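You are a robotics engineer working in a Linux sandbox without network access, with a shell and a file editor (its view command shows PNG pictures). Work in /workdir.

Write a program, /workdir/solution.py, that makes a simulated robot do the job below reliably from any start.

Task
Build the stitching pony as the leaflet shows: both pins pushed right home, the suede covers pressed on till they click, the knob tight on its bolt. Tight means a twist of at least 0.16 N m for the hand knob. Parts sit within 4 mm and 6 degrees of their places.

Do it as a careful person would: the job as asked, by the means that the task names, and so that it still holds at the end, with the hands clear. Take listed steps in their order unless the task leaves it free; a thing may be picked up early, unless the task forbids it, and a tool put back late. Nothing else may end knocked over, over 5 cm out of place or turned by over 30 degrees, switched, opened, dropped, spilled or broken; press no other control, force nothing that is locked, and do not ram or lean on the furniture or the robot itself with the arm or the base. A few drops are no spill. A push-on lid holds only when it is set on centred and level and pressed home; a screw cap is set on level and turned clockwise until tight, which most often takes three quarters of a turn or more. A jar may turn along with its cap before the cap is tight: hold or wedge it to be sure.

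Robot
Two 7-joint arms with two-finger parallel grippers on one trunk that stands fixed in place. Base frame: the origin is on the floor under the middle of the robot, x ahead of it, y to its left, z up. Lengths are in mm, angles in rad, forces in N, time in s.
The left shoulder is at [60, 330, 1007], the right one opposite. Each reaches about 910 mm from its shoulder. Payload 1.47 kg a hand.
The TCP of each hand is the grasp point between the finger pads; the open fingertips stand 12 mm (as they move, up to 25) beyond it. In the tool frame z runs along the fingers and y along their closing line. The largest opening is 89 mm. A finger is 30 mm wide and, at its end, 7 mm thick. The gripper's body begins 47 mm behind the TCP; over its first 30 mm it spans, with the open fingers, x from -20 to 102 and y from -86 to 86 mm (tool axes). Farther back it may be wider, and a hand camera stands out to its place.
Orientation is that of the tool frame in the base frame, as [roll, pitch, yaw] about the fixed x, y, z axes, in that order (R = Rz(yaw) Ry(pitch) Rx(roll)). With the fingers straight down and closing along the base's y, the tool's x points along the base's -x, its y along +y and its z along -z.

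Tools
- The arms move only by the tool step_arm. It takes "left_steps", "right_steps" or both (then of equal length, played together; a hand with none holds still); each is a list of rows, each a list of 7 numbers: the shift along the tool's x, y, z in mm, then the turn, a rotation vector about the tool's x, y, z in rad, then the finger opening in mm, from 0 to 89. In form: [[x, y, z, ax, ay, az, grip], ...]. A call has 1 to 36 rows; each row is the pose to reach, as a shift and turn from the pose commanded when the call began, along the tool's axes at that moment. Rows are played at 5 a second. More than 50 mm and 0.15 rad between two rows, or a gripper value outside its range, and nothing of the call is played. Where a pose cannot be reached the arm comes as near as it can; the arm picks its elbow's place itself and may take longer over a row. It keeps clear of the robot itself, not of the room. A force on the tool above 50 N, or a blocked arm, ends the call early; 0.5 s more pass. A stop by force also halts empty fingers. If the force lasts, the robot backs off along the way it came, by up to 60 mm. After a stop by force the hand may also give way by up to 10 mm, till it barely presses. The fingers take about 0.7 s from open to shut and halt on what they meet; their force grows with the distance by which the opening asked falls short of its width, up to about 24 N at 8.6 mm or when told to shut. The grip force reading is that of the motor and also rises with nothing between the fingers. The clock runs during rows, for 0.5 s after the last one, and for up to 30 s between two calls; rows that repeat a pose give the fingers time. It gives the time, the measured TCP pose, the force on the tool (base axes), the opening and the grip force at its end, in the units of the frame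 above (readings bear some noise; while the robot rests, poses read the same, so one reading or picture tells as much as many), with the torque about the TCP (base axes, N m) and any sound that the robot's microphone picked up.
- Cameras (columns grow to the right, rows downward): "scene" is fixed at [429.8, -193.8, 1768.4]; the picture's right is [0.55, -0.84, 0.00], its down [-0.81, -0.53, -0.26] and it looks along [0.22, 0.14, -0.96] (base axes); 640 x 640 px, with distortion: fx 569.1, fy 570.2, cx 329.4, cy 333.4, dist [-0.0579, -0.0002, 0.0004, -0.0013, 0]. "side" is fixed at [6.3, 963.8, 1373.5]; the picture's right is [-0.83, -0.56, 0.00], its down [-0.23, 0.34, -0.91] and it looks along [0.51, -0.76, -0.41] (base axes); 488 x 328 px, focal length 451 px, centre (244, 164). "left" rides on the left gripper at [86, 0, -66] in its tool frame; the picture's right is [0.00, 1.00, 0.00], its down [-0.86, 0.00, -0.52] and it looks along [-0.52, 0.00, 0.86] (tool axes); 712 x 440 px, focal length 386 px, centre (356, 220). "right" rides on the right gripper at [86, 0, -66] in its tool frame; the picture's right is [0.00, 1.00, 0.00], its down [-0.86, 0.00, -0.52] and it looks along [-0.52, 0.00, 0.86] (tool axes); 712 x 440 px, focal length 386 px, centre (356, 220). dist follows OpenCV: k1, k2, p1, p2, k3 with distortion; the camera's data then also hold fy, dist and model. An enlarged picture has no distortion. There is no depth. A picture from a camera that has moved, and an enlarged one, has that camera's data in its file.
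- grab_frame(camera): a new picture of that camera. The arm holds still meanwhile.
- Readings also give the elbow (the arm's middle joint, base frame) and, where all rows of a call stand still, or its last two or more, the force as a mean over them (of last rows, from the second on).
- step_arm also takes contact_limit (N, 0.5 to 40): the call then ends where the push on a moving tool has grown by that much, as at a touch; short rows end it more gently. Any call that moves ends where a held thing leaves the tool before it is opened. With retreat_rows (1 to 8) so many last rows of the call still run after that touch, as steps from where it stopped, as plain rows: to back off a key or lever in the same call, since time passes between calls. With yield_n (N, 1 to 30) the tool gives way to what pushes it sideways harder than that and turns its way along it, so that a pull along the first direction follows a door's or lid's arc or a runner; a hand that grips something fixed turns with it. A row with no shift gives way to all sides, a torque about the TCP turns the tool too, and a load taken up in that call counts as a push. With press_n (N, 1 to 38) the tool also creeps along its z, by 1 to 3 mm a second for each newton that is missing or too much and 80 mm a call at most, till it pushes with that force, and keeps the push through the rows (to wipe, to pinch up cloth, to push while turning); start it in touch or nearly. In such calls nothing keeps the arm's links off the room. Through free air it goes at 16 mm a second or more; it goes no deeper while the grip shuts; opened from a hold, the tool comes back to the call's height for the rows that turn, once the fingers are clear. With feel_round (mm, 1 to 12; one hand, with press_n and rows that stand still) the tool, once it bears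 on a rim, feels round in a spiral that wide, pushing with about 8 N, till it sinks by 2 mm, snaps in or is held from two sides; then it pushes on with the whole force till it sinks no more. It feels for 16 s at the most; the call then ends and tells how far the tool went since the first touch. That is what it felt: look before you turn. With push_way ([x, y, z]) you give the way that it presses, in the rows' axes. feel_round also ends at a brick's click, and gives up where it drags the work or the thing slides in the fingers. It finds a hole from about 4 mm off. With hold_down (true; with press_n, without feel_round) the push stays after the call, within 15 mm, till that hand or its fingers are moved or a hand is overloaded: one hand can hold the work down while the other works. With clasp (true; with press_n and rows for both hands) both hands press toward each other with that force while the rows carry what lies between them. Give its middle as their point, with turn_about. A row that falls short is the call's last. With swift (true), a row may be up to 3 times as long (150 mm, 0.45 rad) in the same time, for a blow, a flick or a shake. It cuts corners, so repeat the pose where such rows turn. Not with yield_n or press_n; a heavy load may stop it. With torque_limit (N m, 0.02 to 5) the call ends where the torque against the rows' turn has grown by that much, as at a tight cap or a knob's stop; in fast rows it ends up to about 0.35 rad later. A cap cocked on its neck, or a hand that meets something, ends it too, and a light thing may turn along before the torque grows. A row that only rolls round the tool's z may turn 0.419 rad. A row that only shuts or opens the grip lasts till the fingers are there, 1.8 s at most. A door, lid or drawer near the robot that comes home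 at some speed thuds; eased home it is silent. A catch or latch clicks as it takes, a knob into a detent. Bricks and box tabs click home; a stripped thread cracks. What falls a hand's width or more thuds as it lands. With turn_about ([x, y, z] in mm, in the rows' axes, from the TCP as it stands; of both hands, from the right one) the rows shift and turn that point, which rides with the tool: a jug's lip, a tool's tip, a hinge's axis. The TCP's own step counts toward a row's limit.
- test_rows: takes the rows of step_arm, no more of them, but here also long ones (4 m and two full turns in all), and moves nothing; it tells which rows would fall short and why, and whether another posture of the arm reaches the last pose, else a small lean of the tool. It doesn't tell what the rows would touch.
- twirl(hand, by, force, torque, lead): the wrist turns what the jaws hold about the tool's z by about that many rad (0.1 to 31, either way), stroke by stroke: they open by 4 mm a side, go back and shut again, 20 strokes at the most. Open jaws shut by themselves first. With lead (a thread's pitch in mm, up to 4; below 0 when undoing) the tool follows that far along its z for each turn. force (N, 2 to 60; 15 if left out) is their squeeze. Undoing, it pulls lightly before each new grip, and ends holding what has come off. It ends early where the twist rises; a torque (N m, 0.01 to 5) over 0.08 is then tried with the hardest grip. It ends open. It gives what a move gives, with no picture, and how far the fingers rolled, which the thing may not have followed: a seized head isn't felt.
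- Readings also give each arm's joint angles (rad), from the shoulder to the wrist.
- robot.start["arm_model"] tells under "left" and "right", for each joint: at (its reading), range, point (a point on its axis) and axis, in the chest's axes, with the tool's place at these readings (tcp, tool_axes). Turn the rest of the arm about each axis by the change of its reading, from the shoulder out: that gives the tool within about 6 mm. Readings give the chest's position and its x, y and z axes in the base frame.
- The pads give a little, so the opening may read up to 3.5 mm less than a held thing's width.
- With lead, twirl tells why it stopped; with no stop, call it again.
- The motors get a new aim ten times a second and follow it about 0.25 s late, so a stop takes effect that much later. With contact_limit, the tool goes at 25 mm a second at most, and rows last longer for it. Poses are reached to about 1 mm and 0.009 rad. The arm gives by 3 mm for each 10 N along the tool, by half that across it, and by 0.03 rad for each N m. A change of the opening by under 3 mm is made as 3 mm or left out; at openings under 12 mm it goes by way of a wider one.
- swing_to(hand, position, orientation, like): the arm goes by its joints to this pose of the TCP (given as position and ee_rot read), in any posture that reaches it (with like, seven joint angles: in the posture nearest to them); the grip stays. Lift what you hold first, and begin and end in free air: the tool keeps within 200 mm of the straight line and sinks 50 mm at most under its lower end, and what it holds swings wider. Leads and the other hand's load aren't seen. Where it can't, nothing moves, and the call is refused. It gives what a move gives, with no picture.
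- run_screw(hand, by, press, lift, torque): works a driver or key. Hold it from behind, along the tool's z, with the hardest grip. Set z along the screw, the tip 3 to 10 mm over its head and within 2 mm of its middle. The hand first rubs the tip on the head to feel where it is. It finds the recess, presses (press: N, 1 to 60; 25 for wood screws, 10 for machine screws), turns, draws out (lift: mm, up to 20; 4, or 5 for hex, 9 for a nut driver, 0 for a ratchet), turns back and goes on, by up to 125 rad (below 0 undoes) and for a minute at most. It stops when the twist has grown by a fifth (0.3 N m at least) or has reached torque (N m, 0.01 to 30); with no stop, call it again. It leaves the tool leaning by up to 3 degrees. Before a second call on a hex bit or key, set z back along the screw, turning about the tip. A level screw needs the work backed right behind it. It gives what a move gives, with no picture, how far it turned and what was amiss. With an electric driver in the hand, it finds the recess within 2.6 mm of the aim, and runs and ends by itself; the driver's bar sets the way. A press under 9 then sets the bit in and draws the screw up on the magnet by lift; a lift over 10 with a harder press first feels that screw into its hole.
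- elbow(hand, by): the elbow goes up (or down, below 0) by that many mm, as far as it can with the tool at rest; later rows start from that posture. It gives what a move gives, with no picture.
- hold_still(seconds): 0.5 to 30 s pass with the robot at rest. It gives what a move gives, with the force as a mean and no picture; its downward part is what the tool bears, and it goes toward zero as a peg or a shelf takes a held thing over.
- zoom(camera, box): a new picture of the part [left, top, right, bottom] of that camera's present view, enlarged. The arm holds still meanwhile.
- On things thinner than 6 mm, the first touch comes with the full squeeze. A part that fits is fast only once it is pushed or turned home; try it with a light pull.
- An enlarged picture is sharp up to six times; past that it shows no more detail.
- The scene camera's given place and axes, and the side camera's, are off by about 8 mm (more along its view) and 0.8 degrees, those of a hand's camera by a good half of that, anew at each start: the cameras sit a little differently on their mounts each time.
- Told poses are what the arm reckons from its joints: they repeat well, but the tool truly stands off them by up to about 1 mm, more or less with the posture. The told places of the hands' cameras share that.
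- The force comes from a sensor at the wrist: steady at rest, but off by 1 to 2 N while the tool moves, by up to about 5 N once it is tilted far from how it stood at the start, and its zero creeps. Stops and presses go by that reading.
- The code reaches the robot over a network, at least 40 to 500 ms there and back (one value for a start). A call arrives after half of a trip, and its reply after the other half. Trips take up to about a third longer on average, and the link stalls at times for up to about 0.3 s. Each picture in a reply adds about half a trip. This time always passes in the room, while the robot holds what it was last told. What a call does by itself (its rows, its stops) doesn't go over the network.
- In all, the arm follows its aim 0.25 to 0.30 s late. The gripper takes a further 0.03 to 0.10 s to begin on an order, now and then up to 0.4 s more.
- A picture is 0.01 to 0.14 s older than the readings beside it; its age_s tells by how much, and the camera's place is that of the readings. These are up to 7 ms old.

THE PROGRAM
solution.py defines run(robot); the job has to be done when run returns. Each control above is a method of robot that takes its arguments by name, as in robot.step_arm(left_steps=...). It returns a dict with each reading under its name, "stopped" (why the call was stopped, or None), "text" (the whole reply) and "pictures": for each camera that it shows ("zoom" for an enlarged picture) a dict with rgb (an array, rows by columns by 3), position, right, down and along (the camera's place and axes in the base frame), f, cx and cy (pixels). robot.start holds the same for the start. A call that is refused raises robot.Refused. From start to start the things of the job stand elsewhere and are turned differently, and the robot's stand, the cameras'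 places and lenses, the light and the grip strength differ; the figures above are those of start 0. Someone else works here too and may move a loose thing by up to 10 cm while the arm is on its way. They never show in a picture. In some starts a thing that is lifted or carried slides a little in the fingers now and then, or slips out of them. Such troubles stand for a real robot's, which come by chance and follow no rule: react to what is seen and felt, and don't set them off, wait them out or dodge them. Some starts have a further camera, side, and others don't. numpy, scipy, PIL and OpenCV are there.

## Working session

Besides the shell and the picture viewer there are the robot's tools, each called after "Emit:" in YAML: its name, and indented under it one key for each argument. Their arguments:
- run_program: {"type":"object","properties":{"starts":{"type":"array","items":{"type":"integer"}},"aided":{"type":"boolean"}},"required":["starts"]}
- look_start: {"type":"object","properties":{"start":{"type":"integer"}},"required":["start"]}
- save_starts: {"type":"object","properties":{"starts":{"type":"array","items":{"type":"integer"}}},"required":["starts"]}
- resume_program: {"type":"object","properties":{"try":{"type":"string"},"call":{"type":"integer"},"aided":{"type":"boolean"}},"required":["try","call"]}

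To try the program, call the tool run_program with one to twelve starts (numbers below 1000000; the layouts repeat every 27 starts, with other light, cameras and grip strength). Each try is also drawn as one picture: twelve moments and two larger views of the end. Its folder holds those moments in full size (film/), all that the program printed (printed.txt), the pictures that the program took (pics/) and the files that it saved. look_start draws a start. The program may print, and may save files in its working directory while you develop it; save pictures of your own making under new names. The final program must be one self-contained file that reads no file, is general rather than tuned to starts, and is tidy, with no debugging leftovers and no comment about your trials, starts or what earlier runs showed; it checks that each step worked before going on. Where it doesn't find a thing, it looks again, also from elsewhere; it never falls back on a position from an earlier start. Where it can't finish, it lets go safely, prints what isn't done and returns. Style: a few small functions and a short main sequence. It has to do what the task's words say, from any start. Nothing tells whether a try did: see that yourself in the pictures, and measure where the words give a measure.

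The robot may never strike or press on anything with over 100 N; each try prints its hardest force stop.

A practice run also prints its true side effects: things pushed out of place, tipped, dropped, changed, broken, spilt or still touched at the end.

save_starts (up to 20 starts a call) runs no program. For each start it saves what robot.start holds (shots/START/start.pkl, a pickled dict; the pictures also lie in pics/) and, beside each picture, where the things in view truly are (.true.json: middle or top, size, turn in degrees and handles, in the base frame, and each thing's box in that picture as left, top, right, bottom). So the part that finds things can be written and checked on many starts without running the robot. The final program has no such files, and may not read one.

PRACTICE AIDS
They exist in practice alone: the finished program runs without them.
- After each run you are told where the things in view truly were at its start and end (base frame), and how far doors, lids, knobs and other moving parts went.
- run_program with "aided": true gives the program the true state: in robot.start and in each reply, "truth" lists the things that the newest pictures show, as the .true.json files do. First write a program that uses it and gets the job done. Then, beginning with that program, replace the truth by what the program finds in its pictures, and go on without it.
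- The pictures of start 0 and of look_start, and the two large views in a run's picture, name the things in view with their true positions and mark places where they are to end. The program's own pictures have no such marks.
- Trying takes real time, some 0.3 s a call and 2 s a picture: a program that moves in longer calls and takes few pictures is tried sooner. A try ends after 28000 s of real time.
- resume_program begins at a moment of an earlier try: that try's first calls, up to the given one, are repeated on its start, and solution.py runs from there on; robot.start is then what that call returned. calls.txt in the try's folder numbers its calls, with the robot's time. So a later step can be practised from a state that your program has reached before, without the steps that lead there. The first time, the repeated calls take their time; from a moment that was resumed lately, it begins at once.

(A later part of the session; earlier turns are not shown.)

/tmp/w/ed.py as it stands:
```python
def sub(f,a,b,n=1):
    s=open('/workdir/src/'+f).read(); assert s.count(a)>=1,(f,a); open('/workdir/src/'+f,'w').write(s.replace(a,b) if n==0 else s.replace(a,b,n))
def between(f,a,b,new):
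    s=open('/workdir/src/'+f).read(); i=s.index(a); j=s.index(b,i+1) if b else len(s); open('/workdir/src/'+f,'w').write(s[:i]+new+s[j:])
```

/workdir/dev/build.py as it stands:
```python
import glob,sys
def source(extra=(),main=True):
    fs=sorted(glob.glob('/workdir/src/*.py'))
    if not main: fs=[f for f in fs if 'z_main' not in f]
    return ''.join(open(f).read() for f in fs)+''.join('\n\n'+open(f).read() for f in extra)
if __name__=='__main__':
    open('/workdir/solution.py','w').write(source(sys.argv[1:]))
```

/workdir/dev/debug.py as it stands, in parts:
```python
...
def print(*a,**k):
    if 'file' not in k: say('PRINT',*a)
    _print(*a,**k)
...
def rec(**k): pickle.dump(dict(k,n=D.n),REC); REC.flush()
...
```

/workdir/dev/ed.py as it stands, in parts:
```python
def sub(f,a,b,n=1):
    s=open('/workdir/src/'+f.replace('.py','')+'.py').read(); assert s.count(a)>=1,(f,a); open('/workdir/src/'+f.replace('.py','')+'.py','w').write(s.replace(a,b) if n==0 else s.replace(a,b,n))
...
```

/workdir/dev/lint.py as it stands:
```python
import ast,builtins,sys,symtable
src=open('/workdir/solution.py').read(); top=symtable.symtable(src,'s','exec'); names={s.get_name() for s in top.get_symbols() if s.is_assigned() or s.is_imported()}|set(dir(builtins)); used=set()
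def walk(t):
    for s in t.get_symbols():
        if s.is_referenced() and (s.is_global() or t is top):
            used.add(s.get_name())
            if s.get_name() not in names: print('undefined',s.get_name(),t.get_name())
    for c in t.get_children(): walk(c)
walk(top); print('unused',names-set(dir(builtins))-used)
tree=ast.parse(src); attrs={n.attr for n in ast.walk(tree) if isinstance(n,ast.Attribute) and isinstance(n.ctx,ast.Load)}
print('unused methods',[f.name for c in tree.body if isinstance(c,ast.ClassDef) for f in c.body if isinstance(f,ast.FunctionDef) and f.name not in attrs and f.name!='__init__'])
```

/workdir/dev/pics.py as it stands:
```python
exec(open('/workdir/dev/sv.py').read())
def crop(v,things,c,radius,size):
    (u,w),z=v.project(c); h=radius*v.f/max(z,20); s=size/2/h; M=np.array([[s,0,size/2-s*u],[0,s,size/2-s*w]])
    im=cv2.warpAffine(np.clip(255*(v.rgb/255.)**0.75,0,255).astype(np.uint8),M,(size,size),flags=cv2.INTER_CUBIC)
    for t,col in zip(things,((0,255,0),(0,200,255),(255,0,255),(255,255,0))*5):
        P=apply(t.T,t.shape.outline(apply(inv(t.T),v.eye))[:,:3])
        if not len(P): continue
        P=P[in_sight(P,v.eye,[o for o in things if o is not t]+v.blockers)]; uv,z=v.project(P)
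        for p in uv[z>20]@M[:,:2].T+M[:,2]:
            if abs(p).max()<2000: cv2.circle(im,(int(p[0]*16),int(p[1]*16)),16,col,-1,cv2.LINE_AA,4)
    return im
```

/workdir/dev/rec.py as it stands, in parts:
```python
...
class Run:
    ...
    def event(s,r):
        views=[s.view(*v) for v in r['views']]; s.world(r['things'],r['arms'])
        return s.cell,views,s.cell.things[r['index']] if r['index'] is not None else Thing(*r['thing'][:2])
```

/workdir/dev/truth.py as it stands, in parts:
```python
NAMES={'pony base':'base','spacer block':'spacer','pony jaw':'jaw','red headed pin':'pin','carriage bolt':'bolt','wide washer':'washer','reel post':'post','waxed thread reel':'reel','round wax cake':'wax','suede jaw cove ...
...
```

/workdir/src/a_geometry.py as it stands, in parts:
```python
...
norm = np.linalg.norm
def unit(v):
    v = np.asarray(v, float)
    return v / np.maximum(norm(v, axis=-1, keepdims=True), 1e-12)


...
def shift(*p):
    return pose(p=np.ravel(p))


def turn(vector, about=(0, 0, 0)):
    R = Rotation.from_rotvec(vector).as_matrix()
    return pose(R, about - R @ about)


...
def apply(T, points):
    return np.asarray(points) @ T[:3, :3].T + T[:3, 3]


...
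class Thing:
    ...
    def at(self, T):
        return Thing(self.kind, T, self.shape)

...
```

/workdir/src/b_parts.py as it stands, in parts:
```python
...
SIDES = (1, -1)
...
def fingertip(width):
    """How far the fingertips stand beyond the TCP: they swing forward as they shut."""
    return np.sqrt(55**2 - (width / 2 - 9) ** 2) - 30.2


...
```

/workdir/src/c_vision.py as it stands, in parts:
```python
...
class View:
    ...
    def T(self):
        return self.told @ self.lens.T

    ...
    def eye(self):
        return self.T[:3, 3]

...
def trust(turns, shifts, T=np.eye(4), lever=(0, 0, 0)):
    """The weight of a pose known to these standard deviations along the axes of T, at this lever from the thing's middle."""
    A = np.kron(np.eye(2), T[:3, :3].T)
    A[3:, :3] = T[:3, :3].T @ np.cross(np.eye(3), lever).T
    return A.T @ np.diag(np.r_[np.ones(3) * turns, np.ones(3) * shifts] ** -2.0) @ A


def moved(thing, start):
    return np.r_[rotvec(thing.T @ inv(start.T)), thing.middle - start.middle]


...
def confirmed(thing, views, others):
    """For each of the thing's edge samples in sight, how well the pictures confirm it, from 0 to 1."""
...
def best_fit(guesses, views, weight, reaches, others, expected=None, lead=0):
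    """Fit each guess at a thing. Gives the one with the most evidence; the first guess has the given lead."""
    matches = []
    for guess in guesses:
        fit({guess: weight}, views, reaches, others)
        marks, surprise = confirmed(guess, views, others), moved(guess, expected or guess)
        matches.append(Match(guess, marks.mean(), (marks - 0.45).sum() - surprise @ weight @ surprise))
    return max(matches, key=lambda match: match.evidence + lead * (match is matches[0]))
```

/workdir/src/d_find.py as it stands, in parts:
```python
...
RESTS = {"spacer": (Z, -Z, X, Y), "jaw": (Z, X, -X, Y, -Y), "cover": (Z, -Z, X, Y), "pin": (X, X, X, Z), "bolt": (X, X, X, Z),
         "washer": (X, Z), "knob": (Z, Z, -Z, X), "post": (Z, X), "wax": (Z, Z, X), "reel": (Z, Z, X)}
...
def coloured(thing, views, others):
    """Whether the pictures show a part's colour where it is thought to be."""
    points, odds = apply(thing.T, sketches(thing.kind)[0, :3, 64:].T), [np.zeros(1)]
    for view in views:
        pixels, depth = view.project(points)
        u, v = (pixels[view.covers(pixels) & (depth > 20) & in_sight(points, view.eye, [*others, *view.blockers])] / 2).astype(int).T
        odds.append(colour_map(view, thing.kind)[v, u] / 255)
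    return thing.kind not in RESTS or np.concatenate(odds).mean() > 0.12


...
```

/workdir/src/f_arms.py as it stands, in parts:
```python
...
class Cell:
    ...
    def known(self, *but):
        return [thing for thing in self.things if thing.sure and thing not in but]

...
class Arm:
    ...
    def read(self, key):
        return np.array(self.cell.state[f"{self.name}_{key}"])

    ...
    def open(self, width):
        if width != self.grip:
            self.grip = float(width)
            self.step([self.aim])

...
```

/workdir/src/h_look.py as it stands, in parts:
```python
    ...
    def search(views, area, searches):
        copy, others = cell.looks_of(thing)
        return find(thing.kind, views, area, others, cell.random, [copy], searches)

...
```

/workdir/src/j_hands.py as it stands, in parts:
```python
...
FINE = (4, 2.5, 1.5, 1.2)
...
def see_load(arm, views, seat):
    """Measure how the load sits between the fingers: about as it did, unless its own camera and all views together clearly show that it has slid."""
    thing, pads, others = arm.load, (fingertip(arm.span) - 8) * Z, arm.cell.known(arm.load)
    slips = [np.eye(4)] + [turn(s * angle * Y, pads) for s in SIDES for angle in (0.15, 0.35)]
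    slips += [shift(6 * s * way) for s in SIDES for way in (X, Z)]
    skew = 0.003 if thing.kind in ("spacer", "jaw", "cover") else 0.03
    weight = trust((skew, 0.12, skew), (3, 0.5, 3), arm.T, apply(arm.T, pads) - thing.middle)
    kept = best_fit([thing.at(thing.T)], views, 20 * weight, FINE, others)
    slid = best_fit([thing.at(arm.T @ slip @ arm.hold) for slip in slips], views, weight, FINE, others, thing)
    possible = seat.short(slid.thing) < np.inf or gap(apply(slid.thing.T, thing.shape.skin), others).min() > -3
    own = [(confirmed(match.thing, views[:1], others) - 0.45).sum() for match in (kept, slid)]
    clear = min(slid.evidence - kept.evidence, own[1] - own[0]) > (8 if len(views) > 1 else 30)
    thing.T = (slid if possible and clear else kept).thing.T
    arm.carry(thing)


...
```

```bash
cd /workdir && python3 - <<'E'
import re,glob,numpy as np
for f in sorted(glob.glob('runs/03[67]_start*/log.txt')+glob.glob('runs/040_start*/log.txt')):
    prev=None; cur=None
    for l in open(f):
        if ' PUT ' in l: cur=l.strip(); first=True
        if 'slipped' in l: print(f.split('/')[1],'SLIP',l.strip()[:100])
        m=re.search(r'\[(\d+) .*load (\w+) tool d \[(.*?)\] r \[(.*?)\] share ([\d.]+)/(\d+) (\d) views true\[(.*?)\]',l)
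        if m:
            d,r,t=(np.array(m.group(k).split(),float) for k in (3,4,8))
            if first and (np.linalg.norm(d)>3.5 or np.linalg.norm(t)>4 and m.group(2) not in('base',)): print(f.split('/')[1],m.group(1),m.group(2),'d',d,'r',r,'share',m.group(5),m.group(7),'true',t)
            first=False
E
```

```text
Traceback (most recent call last):
  File "<stdin>", line 10, in <module>
NameError: name 'first' is not defined. Did you mean: 'list'?
```

```bash
cd /workdir && cat > dev/slides.py <<'E'
import re,glob,sys,numpy as np
for f in sorted(sum([glob.glob(f'runs/{r}_start*/log.txt') for r in sys.argv[1:]],[])):
    first=False
    for l in open(f):
        if ' PUT ' in l: first=True
        if 'slipped' in l: print(f.split('/')[1],'SLIP',l.strip()[:100])
        m=re.search(r'\[(\d+) .*load (\w+) tool d \[(.*?)\] r \[(.*?)\] share ([\d.]+)/(\d+) (\d) views true\[(.*?)\]',l)
        if m:
            d,r,t=(np.array(m.group(k).split(),float) for k in (3,4,8))
            if first and (np.linalg.norm(d)>3.5 or np.linalg.norm(t)>4 and m.group(2) not in('base',)): print(f.split('/')[1],m.group(1),m.group(2),'d',d,'r',r,'share',m.group(5),m.group(7),'true',t)
            first=False
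E
python3 dev/slides.py 037 040
```

```text
037_start12 139 jaw d [ 2.7 -0.3  3. ] r [-0.1 -0.   0.1] share 0.85 3 true [-0.5 -1.2  0.2]
037_start13 203 jaw d [ 1.9 -0.9  5.8] r [ 0.   0.9 -0. ] share 0.89 3 true [-0.5 -0.7  0.4]
037_start13 463 washer d [ 3.8 -0.4  1.5] r [0.2 0.6 0.7] share 0.88 2 true [ 1.3 -2.9  4.3]
037_start13 SLIP [468 733s c126] PRINT Starting this step afresh: the washer slipped out of the right hand
037_start3 291 pin d [-5.1 -0.9 -5.8] r [  0.7 -11.8   0.5] share 0.89 3 true [ 0.1 -0.3  0.4]
037_start8 SLIP [124 218s c45] PRINT Starting this step afresh: the jaw slipped out of the left hand
037_start8 395 bolt d [-1.8 -1.1 -7.5] r [ 0.7 -8.8  0.4] share 0.58 3 true [-0.8 -3.2  2.6]
037_start8 615 washer d [ 3.5 -0.3  0.8] r [ 0.5 15.  -0.6] share 0.88 3 true [-0.8 -0.8  2. ]
040_start1 272 pin d [ 2.4  0.7 -2.5] r [-0.2 -0.2 -0.3] share 0.82 3 true [-0.4 -0.4 -0.3]
040_start1 928 post d [-4.4  0.7  2.1] r [-0.8 -2.7  1.2] share 0.82 2 true [1.  1.2 0.2]
040_start17 134 jaw d [5.2 0.9 2.9] r [-0.1 -0.2 -0. ] share 0.83 2 true [1.2 0.9 0.2]
040_start18 SLIP [122 210s c64] PRINT Starting this step afresh: the jaw slipped out of the left hand
040_start18 288 pin d [-2.4 -0.2 -3.7] r [0.2 3.1 0.2] share 0.91 3 true [-0.3  0.3  0.1]
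040_start19 159 jaw d [ 0.2  0.  -0.1] r [-0.   0.4  0. ] share 0.45 1 true [ 0.5  1.2 22.9]
040_start19 222 jaw d [ 0.2 -0.  -0.4] r [ 0.  -0.3 -0. ] share 0.50 3 true [ 0.4 -0.  23.6]
040_start19 487 cover d [ 0.6 -0.  -0.1] r [ 0.   2.2 -0. ] share 0.67 3 true [-0.7 -0.5  4.7]
040_start4 289 pin d [ 0.3  0.2 -3.9] r [-0.2 -5.5 -0. ] share 0.84 2 true [0.2 1.7 0. ]
040_start4 480 bolt d [-0.1  0.2  0.7] r [-0.1  0.4 -0.1] share 0.48 3 true [-0.6  0.8 -5.9]
040_start4 607 knob d [-1.5  0.6 -3.2] r [0.5 1.9 0.3] share 0.71 3 true [-0.5  0.4  2. ]
040_start4 797 post d [ 1.2 -0.1 -5.1] r [0.4 1.2 0.3] share 0.68 3 true [0.4 2.2 6.5]
040_start4 885 post d [-0.1 -0.  -0. ] r [0.  0.1 0. ] share 0.54 1 true [1.9 2.4 9.2]
040_start6 SLIP [126 222s c56] PRINT Starting this step afresh: the jaw slipped out of the right hand
040_start6 344 pin d [ 4.6  0.9 -0.7] r [ 0.  -0.6 -0.8] share 0.83 2 true [-0.3  0.4  0.2]
```

```bash
cd /workdir && show(){ awk -v k="$2" -v n="$3" '$4=="INSTALL"{c[$5]++; on=($5==k && c[$5]==n)} on' runs/$1/log.txt | grep -v CONTACT | sed 's/ c[0-9]*\]/]/; s/ views//; s/  */ /g' | cut -c1-150; }; show 040_start4 bolt 1 | grep -v "recheck base"; show 040_start4 post 4 | grep -v "recheck base"; cat dev/rel.py | head -50
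```

```text
[453 737s] INSTALL bolt
[453 737s] LOCATE bolt
[465 758s] find bolt [446.1 327.7 760.2] up [0.97, 0.09, -0.22] 0.73 2 true[-0.9 0.7 -4.8]
[465 758s] grip bolt left price 6.0 w 22 z [0.16, -0.29, -0.94] -> [0.22, -0.5, -0.84] local [ 11.7 3.1 -26.4]
[468 768s] recheck bolt d[ 0.1 -0.1 0.1] r[ 0.2 0. -0.2] share 0.59/87 1 true[-0.7 0.6 -4.6]
[471 772s] width 21.6 F [-0.1 0. 0. ]
[472 775s] PUT bolt
[480 784s] recheck jaw d[ 0. -0.4 -0. ] r[ 0.1 -0.1 0.3] share 0.91/225 3 true[-0.4 -0.5 0.6]
[480 784s] load bolt tool d [-0.1 0.2 0.7] r [-0.1 0.4 -0.1] share 0.48/419 3 true[-0.6 0.8 -5.9]
[480 784s] STEADY base
[480 784s] grip base right price 5.0 w 75.5 z [0.01, 0.71, -0.71] -> [0.01, 0.71, -0.71] local [35.4 0. 51.4]
[489 801s] width 76.0 F [-0.7 -0.5 0.3]
[492 801s] recheck jaw d[ 0.1 -0.3 -0. ] r[ 0.1 -0.1 0.4] share 0.88/131 3 true[-0.4 -0.6 0.4]
[492 801s] load bolt tool d [0.1 0.1 0.8] r [-0. 0.6 -0.1] share 0.49/272 3 true[-0.3 0.3 -6.6]
[495 808s] push 6 short 76.4 side [-0.5 0. -0. ] F [-0.2 2.5 -0.8] w 21.6
[499 809s] recheck jaw d[-0.5 -1.6 -0.2] r[ 1. -0.2 -0.3] share 0.86/114 3 true[0.2 0.7 0.2]
[499 809s] load bolt tool d [-3.5 1.1 -5.4] r [-0.6 -7.9 -0.6] share 0.68/237 3 true[ 0.1 -0.2 -1. ]
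[502 815s] push 6 short 76.8 side [-0.2 0. -0.4] F [-0.3 2.4 -0.7] w 21.6
[506 816s] recheck jaw d[-0.4 -1.5 -0.1] r[ 0.9 -0.2 -0.3] share 0.89/110 3 true[0.2 0.3 0.5]
[506 816s] load bolt tool d [ 0.2 -0. -0.4] r [ 0. -0.2 0. ] share 0.64/244 3 true[-0.2 0.5 -2.7]
[509 822s] push 6 short 78.0 side [ 0.2 -0. -0.3] F [ 0.4 2.4 -0.7] w 21.6
[513 823s] recheck jaw d[-0.3 -1.4 -0.1] r[ 0.8 -0.1 -0.2] share 0.89/108 3 true[ 0.1 -0.1 0.5]
[513 823s] load bolt tool d [ 0.1 1.5 -1.1] r [-0.6 -3.4 -1.4] share 0.80/268 3 true[ 1.5 0.9 -1.4]
[516 829s] push 6 short 78.1 side [ 0.6 -0. 0.1] F [-0.7 2.3 -0.1] w 21.6
[520 830s] recheck jaw d[-0.3 -1.4 -0.1] r[ 0.8 -0.2 -0.2] share 0.90/107 3 true[0.1 0.2 0.7]
[520 830s] load bolt tool d [-0.9 -0. -2.6] r [-0.1 -5.8 0.1] share 0.83/275 3 true[0.7 0.3 1.4]
[523 845s] push 6 short -3.7 side [-0.1 0. 0. ] F [-1. 3.6 0.5] w 21.6
[526 845s] recheck jaw d[-0.1 -1.6 -0.2] r[ 1.1 -0. -0.3] share 0.92/110 3 true[0.8 0.2 1. ]
[526 845s] load bolt tool d [-0.1 0. -0.2] r [-0. -0.1 0. ] share 0.69/36 3 true[0.4 0.4 1.8]
[533 853s] recheck jaw d[ 0.1 -0.3 -0.1] r[0.1 0. 0.1] share 0.86/191 3 true[ 1.3 -0.2 0.7]
[533 853s] recheck bolt d[ 0.3 -0.3 -0.2] r[-0.1 0. -0.4] share 0.81/93 3 true[ 1. -0.5 1.4]
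[533 853s] rest bolt short -0.3 fast False
[533 853s] checkpoint 533
[1069 1603s] INSTALL post
[1069 1603s] LOCATE post
[1080 1619s] find post [678.7 44.1 775.5] up [-0.0, -0.0, 1.0] 0.00 4 true[-0.3 0.1 0.5]
[1090 1625s] find post [681.1 45.3 767.5] up [-0.01, -0.01, 1.0] 0.93 8 true[ 2.1 1.3 -7.5]
[1099 1638s] find post [679.2 45.3 774.5] up [-0.0, -0.0, 1.0] 0.90 2 true[ 0.2 1.3 -0.5]
[1099 1638s] grip post left price 2.7 w 10 z [0.21, -0.67, -0.71] -> [0.32, -0.63, -0.71] local [ 3.1 -5.3 64.1]
[1102 1645s] recheck post d[-0.4 -0.7 -0.1] r[-0.2 -0.1 0. ] share 0.91/128 1 true[-0.2 0.7 -0.6]
[1105 1650s] width 9.6 F [ 0.1 -0.5 0.1]
[1106 1653s] PUT post
[1115 1663s] load post tool d [0. 0. 0.1] r [0. 0.1 0. ] share 0.74/125 3 true[0.2 1.4 0.1]
[1117 1668s] push 6 short 11.3 side [0.1 0. 0. ] F [-0.1 -0.5 0.8] w 9.6
[1121 1669s] load post tool d [-0.1 0. 0. ] r [-0. -0.2 -0. ] share 0.71/124 3 true[ 0.5 1.9 -0.4]
[1123 1673s] push 6 short 10.8 side [-0.5 0.1 -0. ] F [-0.6 -0.3 0.1] w 9.6
[1127 1674s] load post tool d [-0.2 0. -0.1] r [-0. -0.2 -0. ] share 0.72/122 3 true[ 0.7 2. -0.1]
[1129 1679s] push 6 short 11.1 side [ 0. 0.8 -0. ] F [0. 0. 0.2] w 9.6
[1133 1680s] load post tool d [-0.1 0. 0.1] r [-0. 0. -0.] share 0.72/123 3 true[-0.1 1.8 -0.7]
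[1135 1684s] push 6 short 11.1 side [ 0.2 0.5 -0. ] F [-0.2 -0.4 1. ] w 9.6
[1139 1685s] load post tool d [0. 0. 0.1] r [0. 0.1 0. ] share 0.73/126 3 true[ 0.4 1.4 -0.2]
[1141 1689s] push 6 short 11.2 side [-0. -0.2 0. ] F [-0.2 -0.3 0.9] w 9.6
[1145 1690s] load post tool d [-0.1 0. 0. ] r [-0. -0.2 -0. ] share 0.72/124 3 true[ 0.6 2. -0.7]
[1147 1695s] push 6 short 9.3 side [ 0.5 0.8 -0. ] F [ 0. -0.3 -0.2] w 9.6
[1151 1696s] load post tool d [ 0.1 -0. 0. ] r [0. 0.1 0. ] share 0.73/123 3 true[ 0.7 1.9 -1.3]
[1153 1700s] push 6 short 11.0 side [ 0.7 -0.2 0. ] F [-0.2 -0.2 1. ] w 9.6
[1157 1701s] load post tool d [ 0. 0. -0.] r [0. 0.1 0. ] share 0.73/122 3 true[ 0.6 1.6 -1.1]
[1159 1705s] push 6 short 11.2 side [ 0.6 -0. 0. ] F [ 0. -0.5 0.5] w 9.6
[1163 1706s] load post tool d [-0.1 0. -0.1] r [ 0. -0.1 0. ] share 0.71/122 3 true[ 0.1 1.3 -0.8]
[1165 1712s] push 6 short -0.9 side [0.4 0.3 0. ] F [0.5 0.2 1.2] w 9.6
[1168 1712s] load post tool d [ 2.4 0.1 -2.6] r [ 0.3 -2.1 0.1] share 0.73/116 3 true[0.4 1.7 3. ]
[1173 1716s] recheck post d[-0.5 -0.1 -3.5] r[ 0.4 -0.1 0. ] share 0.85/300 3 true[ 0.5 0.4 -0.5]
[1173 1716s] rest post short -0.0 fast False
[1173 1716s] checkpoint 1173
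# rel.py : relative error load-vs-host (by truth) for variants of the seat measurement
exec(open('/workdir/dev/rec.py').read())
import sys
def tru(truth,t):
    c=[np.array(x['centre']) for x in truth if NAMES.get(x['name'])==t.kind]
    if not c: return None
    m=apply(t.T,SHAPES[t.kind].middle); return m-min(c,key=lambda p:norm(p-m))
def events(R):
    by=collections.defaultdict(list)
    for r in R.recs:
        if r['what'] in('recheck','load'): by[r['n']].append(r)
    for n,rs in by.items():
        if rs[0]['what']=='recheck' and rs[-1]['what']=='load' and len(rs[0]['views'])>1: yield n,rs
def old(cell,views,arm,carrier,host,r):
    recheck(cell,carrier,views,NUDGED,*r['poses'])
    if host is not carrier:
        host.T=carrier.T@host.place; recheck(cell,host,views,trust(0.015,0.5,lever=host.T[:3,3]-host.middle))
    see_load(arm,views)
def mk(drift,reaches,joint):
  def new(cell,views,arm,carrier,host,r):
    lenses={v.lens:drift for v in views[1:]}
    copy,others=cell.looks_of(carrier)
    copy=best_fit([copy,*map(copy.at,r['poses'][0])],views,NUDGED,FINE,others).thing
    fit({copy:NUDGED,**lenses},views,reaches,others); cell.move(carrier,copy.T)
    if joint:
        see_load(arm,views); t=arm.load; pads=(fingertip(arm.span)-8)*Z
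        w=trust((0.03,0.12,0.03),(3,0.5,3),arm.T,apply(arm.T,pads)-t.middle)
        fit({copy:NUDGED,t:w,**lenses},views,reaches,[o for o in others if o is not t]); cell.move(carrier,copy.T); arm.carry(t)
    if host is not carrier:
        host.T=carrier.T@host.place; recheck(cell,host,views,trust(0.015,0.5,lever=host.T[:3,3]-host.middle))
    if not joint: see_load(arm,views)
  return new
V={'old':old,'wide':mk(trust(0.003,1.5),(6,4,2.5,1.5,1.2),0),'joint':mk(trust(0.003,1.5),(6,4,2.5,1.5,1.2),1)}
if __name__=='__main__':
  out=[]
  for run in sys.argv[1:]:
    R=Run(run); seen=collections.Counter(); last=None
    for n,rs in events(R):
        k=rs[-1]['thing'][0]; key=(k,rs[0]['thing'][0]); seen[key]+=1
        if last and last[0]==key and n-last[1]<9: last=(key,n); continue
        last=(key,n); row=[]
        for name,f in V.items():
            cell,views,carrier=R.event(rs[0]); arm=getattr(cell,rs[-1]['arm']); host=cell.things[rs[1]['index']] if len(rs)>2 else carrier
            try: f(cell,views,arm,carrier,host,rs[0])
            except Trouble: row.append(np.full(4,np.nan)); continue
            a,b=tru(rs[0]['truth'],arm.load),tru(rs[0]['truth'],host)
            c,o=cell.looks_of(carrier)
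            row.append(np.r_[a-b if a is not None and b is not None else np.full(3,np.nan),confirmed(c,views[:1],o).mean()])
        out.append((run,n,k,host.kind,np.array(row)))
  pickle.dump(out,open('/tmp/w/rel_%s.pkl'%sys.argv[1],'wb'))
```

View /workdir/runs/040_start4/d0480_load_bolt.jpg

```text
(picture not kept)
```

```bash
cd /workdir && cat > dev/load2.py <<'E'
exec(open('/workdir/dev/rec.py').read())
import sys
np.set_printoptions(precision=1,suppress=True,linewidth=200)
def tru(truth,t):
    c=[np.array(x['centre']) for x in truth if NAMES.get(x['name'])==t.kind]
    if not c: return np.full(3,np.nan)
    m=t.middle; return m-min(c,key=lambda p:norm(p-m))
for run in sys.argv[1:]:
    R=Run(run); last=-99
    for r in R.recs:
        if r['what']!='load' or r['thing'][0]=='base': continue
        fresh=r['n']-last>9; last=r['n']
        cell,views,thing=R.event(r); arm=getattr(cell,r['arm'])
        pads,others=(fingertip(arm.span)-8)*Z,cell.known(arm.load)
        slips=[np.eye(4)]+[turn(s*angle*Y,pads) for s in SIDES for angle in (0.15,0.35)]+[shift(6*s*way) for s in SIDES for way in (X,Z)]
        skew=0.003 if thing.kind in("spacer","jaw","cover") else 0.03
        weight=trust((skew,0.12,skew),(3,0.5,3),arm.T,apply(arm.T,pads)-thing.middle)
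        kept=best_fit([thing.at(thing.T)],views,20*weight,FINE,others)
        if kept.share>0.66: continue
        down=unit(arm.T[2,:3]*(-1,0,-1))
        slips+=[shift(by*down) for by in (12,18,24,30,36)]
        wide=best_fit([thing.at(arm.T@s@arm.hold) for s in slips],views,weight,FINE,others)
        wide=best_fit([wide.thing],views,weight,FINE,others)
        own=[(confirmed(m.thing,views[:1],others)-0.45).sum() for m in (kept,wide)]
        mv=moved(wide.thing,thing)
        print(run,r['n'],thing.kind,'*' if fresh else ' ',len(views),f'kept {kept.share:.2f} {norm(tru(r["truth"],kept.thing)):.1f} wide {wide.share:.2f} {norm(tru(r["truth"],wide.thing)):.1f} gain {wide.evidence-kept.evidence:.0f} own {own[1]-own[0]:.0f} move {norm(mv[3:]):.1f} rot {np.degrees(norm(mv[:3])):.0f}',flush=True)
E
export OMP_NUM_THREADS=1 OPENBLAS_NUM_THREADS=1; python3 dev/load2.py $(cd runs; ls -d 037_*) > /tmp/l1.txt 2>&1 & python3 dev/load2.py $(cd runs; ls -d 040_*) > /tmp/l2.txt 2>&1; wait; cat /tmp/l1.txt /tmp/l2.txt | wc -l;  cat /tmp/l1.txt /tmp/l2.txt | awk '$0~/\*/ || $(NF-2)>2.5' | awk '{k=$1 $3; c[k]++; if(c[k]<=4) print}' | sed 's/_start/ /' | head -120
```

```text
164
037 10 100 spacer * 2 kept 0.64 1.8 wide 0.81 0.9 gain 28 own 5 move 1.6 rot 0
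037 10 237 pin   3 kept 0.61 1.7 wide 0.75 1.3 gain 6 own 6 move 2.6 rot 5
037 10 371 cover * 1 kept 0.51 1.7 wide 0.83 13.5 gain 35 own 35 move 12.9 rot 1
037 10 374 cover   1 kept 0.48 2.3 wide 0.83 9.6 gain 39 own 39 move 8.7 rot 5
037 10 489 bolt   3 kept 0.63 7.1 wide 0.73 4.6 gain 22 own 9 move 3.4 rot 5
037 10 623 bolt   3 kept 0.63 2.4 wide 0.86 2.7 gain 16 own 11 move 2.8 rot 1
037 10 671 washer   3 kept 0.00 1.7 wide 0.38 3.8 gain 1 own 0 move 5.3 rot 1
037 10 708 knob * 3 kept 0.55 2.2 wide 0.73 1.4 gain 57 own 34 move 1.9 rot 2
037 10 856 wax * 3 kept 0.62 1.7 wide 0.91 1.5 gain 72 own 34 move 1.8 rot 3
037 10 886 post * 1 kept 0.43 0.9 wide 0.86 1.2 gain 31 own 31 move 0.8 rot 2
037 10 916 reel * 2 kept 0.47 1.9 wide 0.84 1.5 gain 61 own 61 move 1.3 rot 1
037 11 225 pin   3 kept 0.62 1.8 wide 0.65 2.6 gain 3 own 3 move 3.8 rot 6
037 11 267 pin   2 kept 0.62 0.8 wide 0.62 6.4 gain -0 own -0 move 6.4 rot 9
037 11 390 bolt   3 kept 0.59 1.1 wide 0.86 2.6 gain 19 own 5 move 3.3 rot 0
037 12 228 pin   3 kept 0.64 1.2 wide 0.63 17.7 gain 13 own 4 move 17.4 rot 18
037 12 276 pin   2 kept 0.64 0.5 wide 0.70 6.2 gain 1 own 1 move 6.6 rot 8
037 12 305 cover * 1 kept 0.51 2.5 wide 0.75 17.3 gain 33 own 33 move 19.4 rot 1
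037 12 308 cover   1 kept 0.51 2.4 wide 0.76 13.6 gain 29 own 29 move 15.6 rot 1
037 13 136 jaw * 1 kept 0.65 0.3 wide 0.80 0.8 gain 20 own 20 move 1.2 rot 0
037 13 203 jaw * 3 kept 0.39 6.0 wide 0.89 1.0 gain 313 own 55 move 6.2 rot 1
037 13 315 pin   3 kept 0.59 1.6 wide 0.59 5.1 gain -0 own -0 move 4.0 rot 5
037 13 463 washer * 2 kept 0.31 5.9 wide 0.89 5.5 gain 75 own 44 move 4.2 rot 1
037 2 218 pin   3 kept 0.64 0.4 wide 0.65 4.6 gain 4 own 5 move 4.8 rot 8
037 2 472 bolt   3 kept 0.50 1.8 wide 0.86 3.9 gain 42 own 2 move 2.9 rot 1
037 2 553 bolt   3 kept 0.63 0.9 wide 0.88 3.3 gain 28 own 1 move 2.6 rot 1
037 2 563 bolt   3 kept 0.65 0.5 wide 0.81 5.2 gain 23 own 1 move 5.0 rot 6
037 2 651 bolt   3 kept 0.61 1.6 wide 0.89 3.3 gain 40 own 5 move 2.8 rot 2
037 2 781 washer * 2 kept 0.61 2.4 wide 0.89 1.1 gain 41 own 7 move 2.4 rot 1
037 3 258 pin   3 kept 0.57 0.5 wide 0.59 5.5 gain 1 own 1 move 5.9 rot 8
037 3 291 pin * 3 kept 0.40 6.5 wide 0.89 0.5 gain 128 own 33 move 7.8 rot 12
037 3 308 pin   2 kept 0.63 1.1 wide 0.71 6.3 gain 6 own 6 move 7.0 rot 9
037 3 695 wax * 2 kept 0.66 1.6 wide 0.94 1.1 gain 45 own 22 move 1.3 rot 2
037 5 137 jaw * 3 kept 0.66 0.3 wide 0.86 1.2 gain 107 own 72 move 1.3 rot 0
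037 5 230 pin   3 kept 0.61 0.4 wide 0.66 4.8 gain 3 own 3 move 5.0 rot 7
037 5 280 pin   2 kept 0.58 1.4 wide 0.59 17.6 gain 4 own -3 move 16.1 rot 19
037 5 307 cover * 1 kept 0.66 2.7 wide 0.94 1.0 gain 33 own 33 move 3.3 rot 6
037 8 253 pin   2 kept 0.64 0.9 wide 0.70 2.6 gain 3 own 3 move 2.7 rot 5
037 8 296 pin   3 kept 0.61 0.8 wide 0.66 12.7 gain 5 own 5 move 13.0 rot 20
037 8 326 cover * 3 kept 0.60 1.7 wide 0.85 0.9 gain 61 own 47 move 2.0 rot 11
037 8 395 bolt * 3 kept 0.44 6.4 wide 0.67 1.7 gain 110 own 33 move 6.8 rot 11
037 8 406 bolt * 3 kept 0.64 3.1 wide 0.83 1.1 gain 57 own 19 move 3.8 rot 5
037 8 615 washer * 3 kept 0.53 3.5 wide 0.91 2.0 gain 61 own 29 move 3.6 rot 16
040 0 248 pin   3 kept 0.64 0.6 wide 0.61 6.2 gain -1 own -1 move 6.3 rot 8
040 0 297 pin   2 kept 0.29 0.5 wide 0.55 7.5 gain 3 own 3 move 7.5 rot 8
040 0 711 post * 2 kept 0.59 2.0 wide 0.82 1.0 gain 34 own 13 move 1.6 rot 1
040 0 743 reel * 1 kept 0.56 1.8 wide 0.87 2.7 gain 54 own 54 move 1.5 rot 1
040 1 147 jaw * 3 kept 0.47 2.4 wide 0.67 2.5 gain 80 own 32 move 1.8 rot 1
040 1 153 jaw   3 kept 0.64 2.9 wide 0.66 1.3 gain 13 own 3 move 3.9 rot 0
040 1 159 jaw   3 kept 0.64 3.0 wide 0.66 1.9 gain 11 own 2 move 3.7 rot 0
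040 1 165 jaw   3 kept 0.63 2.8 wide 0.66 1.2 gain 12 own 2 move 3.5 rot 0
040 1 272 pin * 3 kept 0.64 1.8 wide 0.82 0.8 gain 68 own 16 move 3.6 rot 0
040 1 338 pin   3 kept 0.63 1.1 wide 0.73 2.1 gain 9 own 3 move 2.9 rot 6
040 1 436 cover * 2 kept 0.59 1.5 wide 0.75 2.4 gain 26 own 6 move 1.4 rot 4
040 1 646 washer * 3 kept 0.61 3.3 wide 0.84 2.3 gain 45 own 22 move 2.1 rot 3
040 1 664 washer   3 kept 0.39 2.2 wide 0.54 4.0 gain 2 own 0 move 5.8 rot 1
040 1 697 knob * 3 kept 0.57 2.8 wide 0.73 1.9 gain 41 own 25 move 2.1 rot 1
040 1 839 wax * 3 kept 0.56 2.6 wide 0.92 2.7 gain 96 own 35 move 2.7 rot 3
040 1 928 post * 2 kept 0.40 3.9 wide 0.86 1.4 gain 61 own 38 move 4.5 rot 4
040 1 965 reel * 2 kept 0.65 1.9 wide 0.76 2.5 gain 25 own 27 move 1.7 rot 3
040 14 253 pin * 2 kept 0.63 1.5 wide 0.73 1.1 gain 17 own 8 move 1.9 rot 1
040 15 235 pin * 3 kept 0.64 2.7 wide 0.77 1.7 gain 49 own -26 move 2.1 rot 1
040 15 252 pin   3 kept 0.55 1.5 wide 0.67 2.2 gain 5 own 4 move 3.0 rot 2
040 15 404 cover * 1 kept 0.65 2.1 wide 0.84 3.7 gain 24 own 24 move 4.1 rot 2
040 15 787 reel * 2 kept 0.62 1.6 wide 0.80 0.7 gain 50 own 25 move 2.1 rot 1
040 16 134 jaw * 3 kept 0.58 1.6 wide 0.77 1.9 gain 98 own 13 move 3.3 rot 1
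040 16 250 pin   2 kept 0.65 1.1 wide 0.67 5.3 gain 3 own 3 move 4.8 rot 1
040 16 298 pin   3 kept 0.36 0.7 wide 0.57 17.5 gain 7 own 4 move 17.9 rot 23
040 16 713 post * 1 kept 0.54 2.6 wide 0.85 1.3 gain 20 own 20 move 2.9 rot 2
040 16 743 reel * 2 kept 0.52 1.3 wide 0.73 2.9 gain 50 own 6 move 4.1 rot 5
040 16 748 reel   2 kept 0.54 1.0 wide 0.74 3.0 gain 44 own 13 move 4.1 rot 5
040 17 134 jaw * 2 kept 0.28 6.2 wide 0.86 1.3 gain 211 own 80 move 6.2 rot 0
040 17 269 pin   2 kept 0.65 1.8 wide 0.73 6.1 gain 5 own 5 move 6.3 rot 7
040 17 456 washer   3 kept 0.00 2.5 wide 0.64 2.3 gain 5 own 0 move 4.7 rot 20
040 18 243 jaw * 2 kept 0.59 2.8 wide 0.92 1.9 gain 81 own 1 move 2.2 rot 4
040 18 305 pin   3 kept 0.00 0.6 wide 0.48 14.2 gain 3 own 0 move 14.5 rot 20
040 18 354 pin   2 kept 0.60 2.3 wide 0.64 5.2 gain 3 own 3 move 5.6 rot 2
040 18 619 washer   3 kept 0.00 0.6 wide 0.30 3.9 gain 1 own 0 move 4.3 rot 19
040 19 159 jaw * 1 kept 0.45 23.0 wide 0.82 1.1 gain 59 own 59 move 23.8 rot 1
040 19 163 jaw   1 kept 0.47 23.1 wide 0.82 0.6 gain 57 own 57 move 23.7 rot 1
040 19 167 jaw   1 kept 0.48 23.8 wide 0.83 0.5 gain 56 own 56 move 23.7 rot 0
040 19 171 jaw   1 kept 0.49 23.3 wide 0.83 0.5 gain 55 own 55 move 23.7 rot 0
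040 19 531 cover * 1 kept 0.55 2.1 wide 0.61 5.3 gain 9 own 9 move 4.4 rot 13
040 19 749 knob * 3 kept 0.63 1.4 wide 0.76 2.7 gain 33 own 17 move 2.1 rot 4
040 19 891 wax * 2 kept 0.58 3.6 wide 0.93 1.4 gain 63 own 34 move 3.4 rot 2
040 19 926 post * 2 kept 0.62 2.4 wide 0.86 2.1 gain 20 own 17 move 0.8 rot 2
040 4 145 jaw * 1 kept 0.64 2.8 wide 0.72 2.9 gain 9 own 9 move 0.4 rot 2
040 4 200 jaw * 2 kept 0.64 2.0 wide 0.93 1.0 gain 85 own 74 move 1.8 rot 1
040 4 289 pin * 2 kept 0.58 4.5 wide 0.85 1.7 gain 66 own 10 move 4.4 rot 6
040 4 354 pin   3 kept 0.64 1.2 wide 0.66 5.0 gain 1 own 3 move 5.8 rot 8
040 4 441 cover * 3 kept 0.64 2.8 wide 0.77 2.0 gain 54 own 24 move 1.4 rot 4
040 4 480 bolt * 3 kept 0.48 6.0 wide 0.69 2.9 gain 102 own 12 move 7.7 rot 14
040 4 492 bolt * 3 kept 0.49 6.6 wide 0.63 12.4 gain 42 own -11 move 17.4 rot 19
040 4 499 bolt   3 kept 0.59 7.4 wide 0.76 1.8 gain 48 own 3 move 6.6 rot 9
040 4 513 bolt   3 kept 0.64 3.3 wide 0.84 1.7 gain 58 own 33 move 2.7 rot 7
040 4 574 washer   3 kept 0.00 2.6 wide 0.41 4.1 gain 2 own 0 move 5.3 rot 1
040 4 607 knob * 3 kept 0.47 4.3 wide 0.74 1.7 gain 85 own 58 move 3.6 rot 1
040 4 797 post * 3 kept 0.52 2.5 wide 0.73 1.5 gain 27 own -0 move 3.1 rot 0
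040 4 803 post   3 kept 0.65 6.4 wide 0.80 1.4 gain 11 own -12 move 6.8 rot 3
040 4 809 post   3 kept 0.65 6.6 wide 0.79 1.7 gain 11 own -12 move 7.0 rot 3
040 4 833 post   3 kept 0.66 6.5 wide 0.83 23.7 gain 7 own 3 move 29.5 rot 2
040 4 1204 reel * 3 kept 0.53 2.4 wide 0.77 1.2 gain 92 own 21 move 2.8 rot 1
040 6 313 pin   3 kept 0.65 1.4 wide 0.65 6.8 gain 0 own 0 move 6.2 rot 8
040 6 344 pin * 2 kept 0.62 4.9 wide 0.84 0.6 gain 43 own 19 move 4.7 rot 1
040 6 373 pin   2 kept 0.56 0.5 wide 0.57 14.8 gain 3 own -2 move 15.1 rot 19
040 6 430 cover   3 kept 0.44 1.5 wide 0.61 2.9 gain 52 own -4 move 3.6 rot 1
040 6 584 washer   3 kept 0.40 1.5 wide 0.60 3.3 gain 3 own 0 move 3.4 rot 20
040 6 796 post * 2 kept 0.46 2.0 wide 0.85 1.6 gain 42 own 32 move 1.8 rot 2
040 6 827 reel * 2 kept 0.55 2.5 wide 0.76 2.6 gain 54 own 9 move 1.5 rot 5
```

```bash
cd /workdir && cat dev/ed.py && python3 - <<'E'
exec(open('dev/ed.py').read())
sub('d_find','''    """Whether the pictures show a part's colour where it is thought to be."""''','''    """Whether the pictures show a part's colour where it is thought to be. The post shines too much to tell."""''')
sub('d_find','''    return thing.kind not in RESTS or np.concatenate(odds).mean() > 0.12''','''    return thing.kind not in RESTS or thing.kind == "post" or np.concatenate(odds).mean() > 0.12''')
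sub('c_vision','''(marks - 0.45).sum() - surprise @ weight @ surprise))''','''(marks - 0.45).sum() - min(surprise @ weight @ surprise, 15)))''')
sub('j_hands','''    slips += [shift(6 * s * way) for s in SIDES for way in (X, Z)]
''','''    slips += [shift(6 * s * way) for s in SIDES for way in (X, Z)]
    slips += [shift(by * unit(arm.T[2, :3] * (-1, 0, -1))) for by in range(12, 45, 7) if thing.kind == "jaw"]
''')
E
cat > /tmp/t.py <<'E'
exec(open('/workdir/dev/rec.py').read())
import sys
np.set_printoptions(precision=1,suppress=True,linewidth=200)
def tru(truth,t):
    c=[np.array(x['centre']) for x in truth if NAMES.get(x['name'])==t.kind]
    if not c: return np.full(3,np.nan)
    m=t.middle; return m-min(c,key=lambda p:norm(p-m))
S=types.SimpleNamespace(short=lambda t:0)
for run in sys.argv[1:]:
    R=Run(run); last=-99; n=0
    for r in R.recs:
        if r['what']!='load' or r['thing'][0]!='jaw': continue
        cell,views,thing=R.event(r); arm=getattr(cell,r['arm']); T=thing.T; e0=norm(tru(r['truth'],thing)); see_load(arm,views,S); n+=1
        mv=moved(thing,thing.at(T)); e=norm(tru(r['truth'],thing))
        if norm(mv[3:])>3.5 or e>3.5: print(run,r['n'],len(views),f'{e0:.1f} -> {e:.1f}',mv[3:],flush=True)
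    print(run,n)
E
python3 dev/build.py dev/debug.py; head -3 dev/sv.py; export OMP_NUM_THREADS=1 OPENBLAS_NUM_THREADS=1; python3 /tmp/t.py $(cd runs; ls -d 037_*) 040_start19 > /tmp/l1.txt 2>&1 & python3 /tmp/t.py $(cd runs; ls -d 040_* | grep -v 19) > /tmp/l2.txt 2>&1; wait; cat /tmp/l1.txt /tmp/l2.txt
```

```text
def sub(f,a,b,n=1):
    s=open('/workdir/src/'+f.replace('.py','')+'.py').read(); assert s.count(a)>=1,(f,a); open('/workdir/src/'+f.replace('.py','')+'.py','w').write(s.replace(a,b) if n==0 else s.replace(a,b,n))
def between(f,a,b,new):
    s=open('/workdir/src/'+f.replace('.py','')+'.py').read(); i=s.index(a); j=s.index(b,i+1) if b else len(s); open('/workdir/src/'+f.replace('.py','')+'.py','w').write(s[:i]+new+s[j:])
exec(open('/workdir/dev/lab.py').read()); exec(open('/workdir/dev/truth.py').read())
import glob,types
SURVEYS={int(f.split('start')[1].split('/')[0]):f for f in sorted(glob.glob('/workdir/runs/*/survey.pkl'))}
037_start10 179 3 3.3 -> 3.6 [-0.3  0.1  0.2]
037_start10 185 3 4.3 -> 4.0 [ 0.1 -0.1 -0.3]
037_start10 7
037_start11 4
037_start12 139 3 4.6 -> 1.4 [ 0.2  0.2 -4.1]
037_start12 5
037_start13 203 3 6.1 -> 0.9 [-0.9 -2.8 -5.4]
037_start13 6
037_start2 4
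037_start3 9
037_start5 4
037_start8 4
040_start19 159 1 23.0 -> 1.4 [ -0.2  -0.7 -24.1]
040_start19 163 1 23.2 -> 0.9 [ -0.1  -0.3 -24. ]
040_start19 167 1 23.8 -> 0.5 [ -0.1   0.1 -23.9]
040_start19 171 1 23.3 -> 0.6 [ -0.1   0.3 -23.8]
040_start19 175 1 23.3 -> 0.6 [ -0.    0.3 -23.8]
040_start19 179 1 23.6 -> 0.5 [ -0.    0.3 -23.8]
040_start19 183 1 23.3 -> 0.9 [  0.    0.3 -23.9]
040_start19 187 1 23.7 -> 0.8 [  0.    0.3 -24.1]
040_start19 191 1 23.0 -> 1.0 [ -0.    0.2 -23.9]
040_start19 195 1 22.9 -> 0.9 [ -0.    0.2 -23.8]
040_start19 199 1 23.5 -> 0.9 [ -0.    0.2 -23.8]
040_start19 203 1 23.5 -> 0.5 [  0.    0.2 -24. ]
040_start19 207 1 23.3 -> 1.0 [  0.1   0.3 -23.8]
040_start19 222 3 23.4 -> 1.1 [ -0.2   0.  -22.5]
040_start19 228 3 23.6 -> 1.2 [ -0.1   0.4 -23.2]
040_start19 234 3 23.3 -> 0.8 [ -0.1   0.2 -23.3]
040_start19 240 3 23.6 -> 1.0 [  0.2  -0.1 -23.5]
040_start19 246 3 23.5 -> 0.3 [  0.1   0.3 -23.4]
040_start19 252 3 23.5 -> 23.4 [-0.   0.  -0.1]
040_start19 258 3 23.4 -> 23.4 [ 0.  -0.1 -0.1]
040_start19 264 3 23.4 -> 23.4 [ 0.  -0.2 -0. ]
040_start19 270 3 23.4 -> 23.5 [-0.   0.2  0.1]
040_start19 276 3 23.4 -> 23.4 [ 0.  -0.1  0. ]
040_start19 282 3 23.5 -> 23.4 [ 0.   0.1 -0.1]
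040_start19 288 3 22.8 -> 1.4 [  0.1  -0.1 -22.5]
040_start19 294 3 23.8 -> 23.7 [ 0.  -0.  -0.1]
040_start19 30
040_start0 7
040_start1 147 3 3.0 -> 3.6 [-0.7 -1.6 -1.8]
040_start1 14
040_start14 4
040_start15 6
040_start16 11
040_start17 134 2 7.2 -> 1.5 [-0.9 -5.2 -2.9]
040_start17 4
040_start18 10
040_start4 17
040_start6 13
```

```bash
cd /workdir && python3 dev/build.py && python3 dev/lint.py; python3 dev/build.py dev/debug.py; df -h /workdir | tail -1
```

```text
unused {'run', 'across'}
unused methods []
/dev/vda        252G  8.3G   73G  11% /
```

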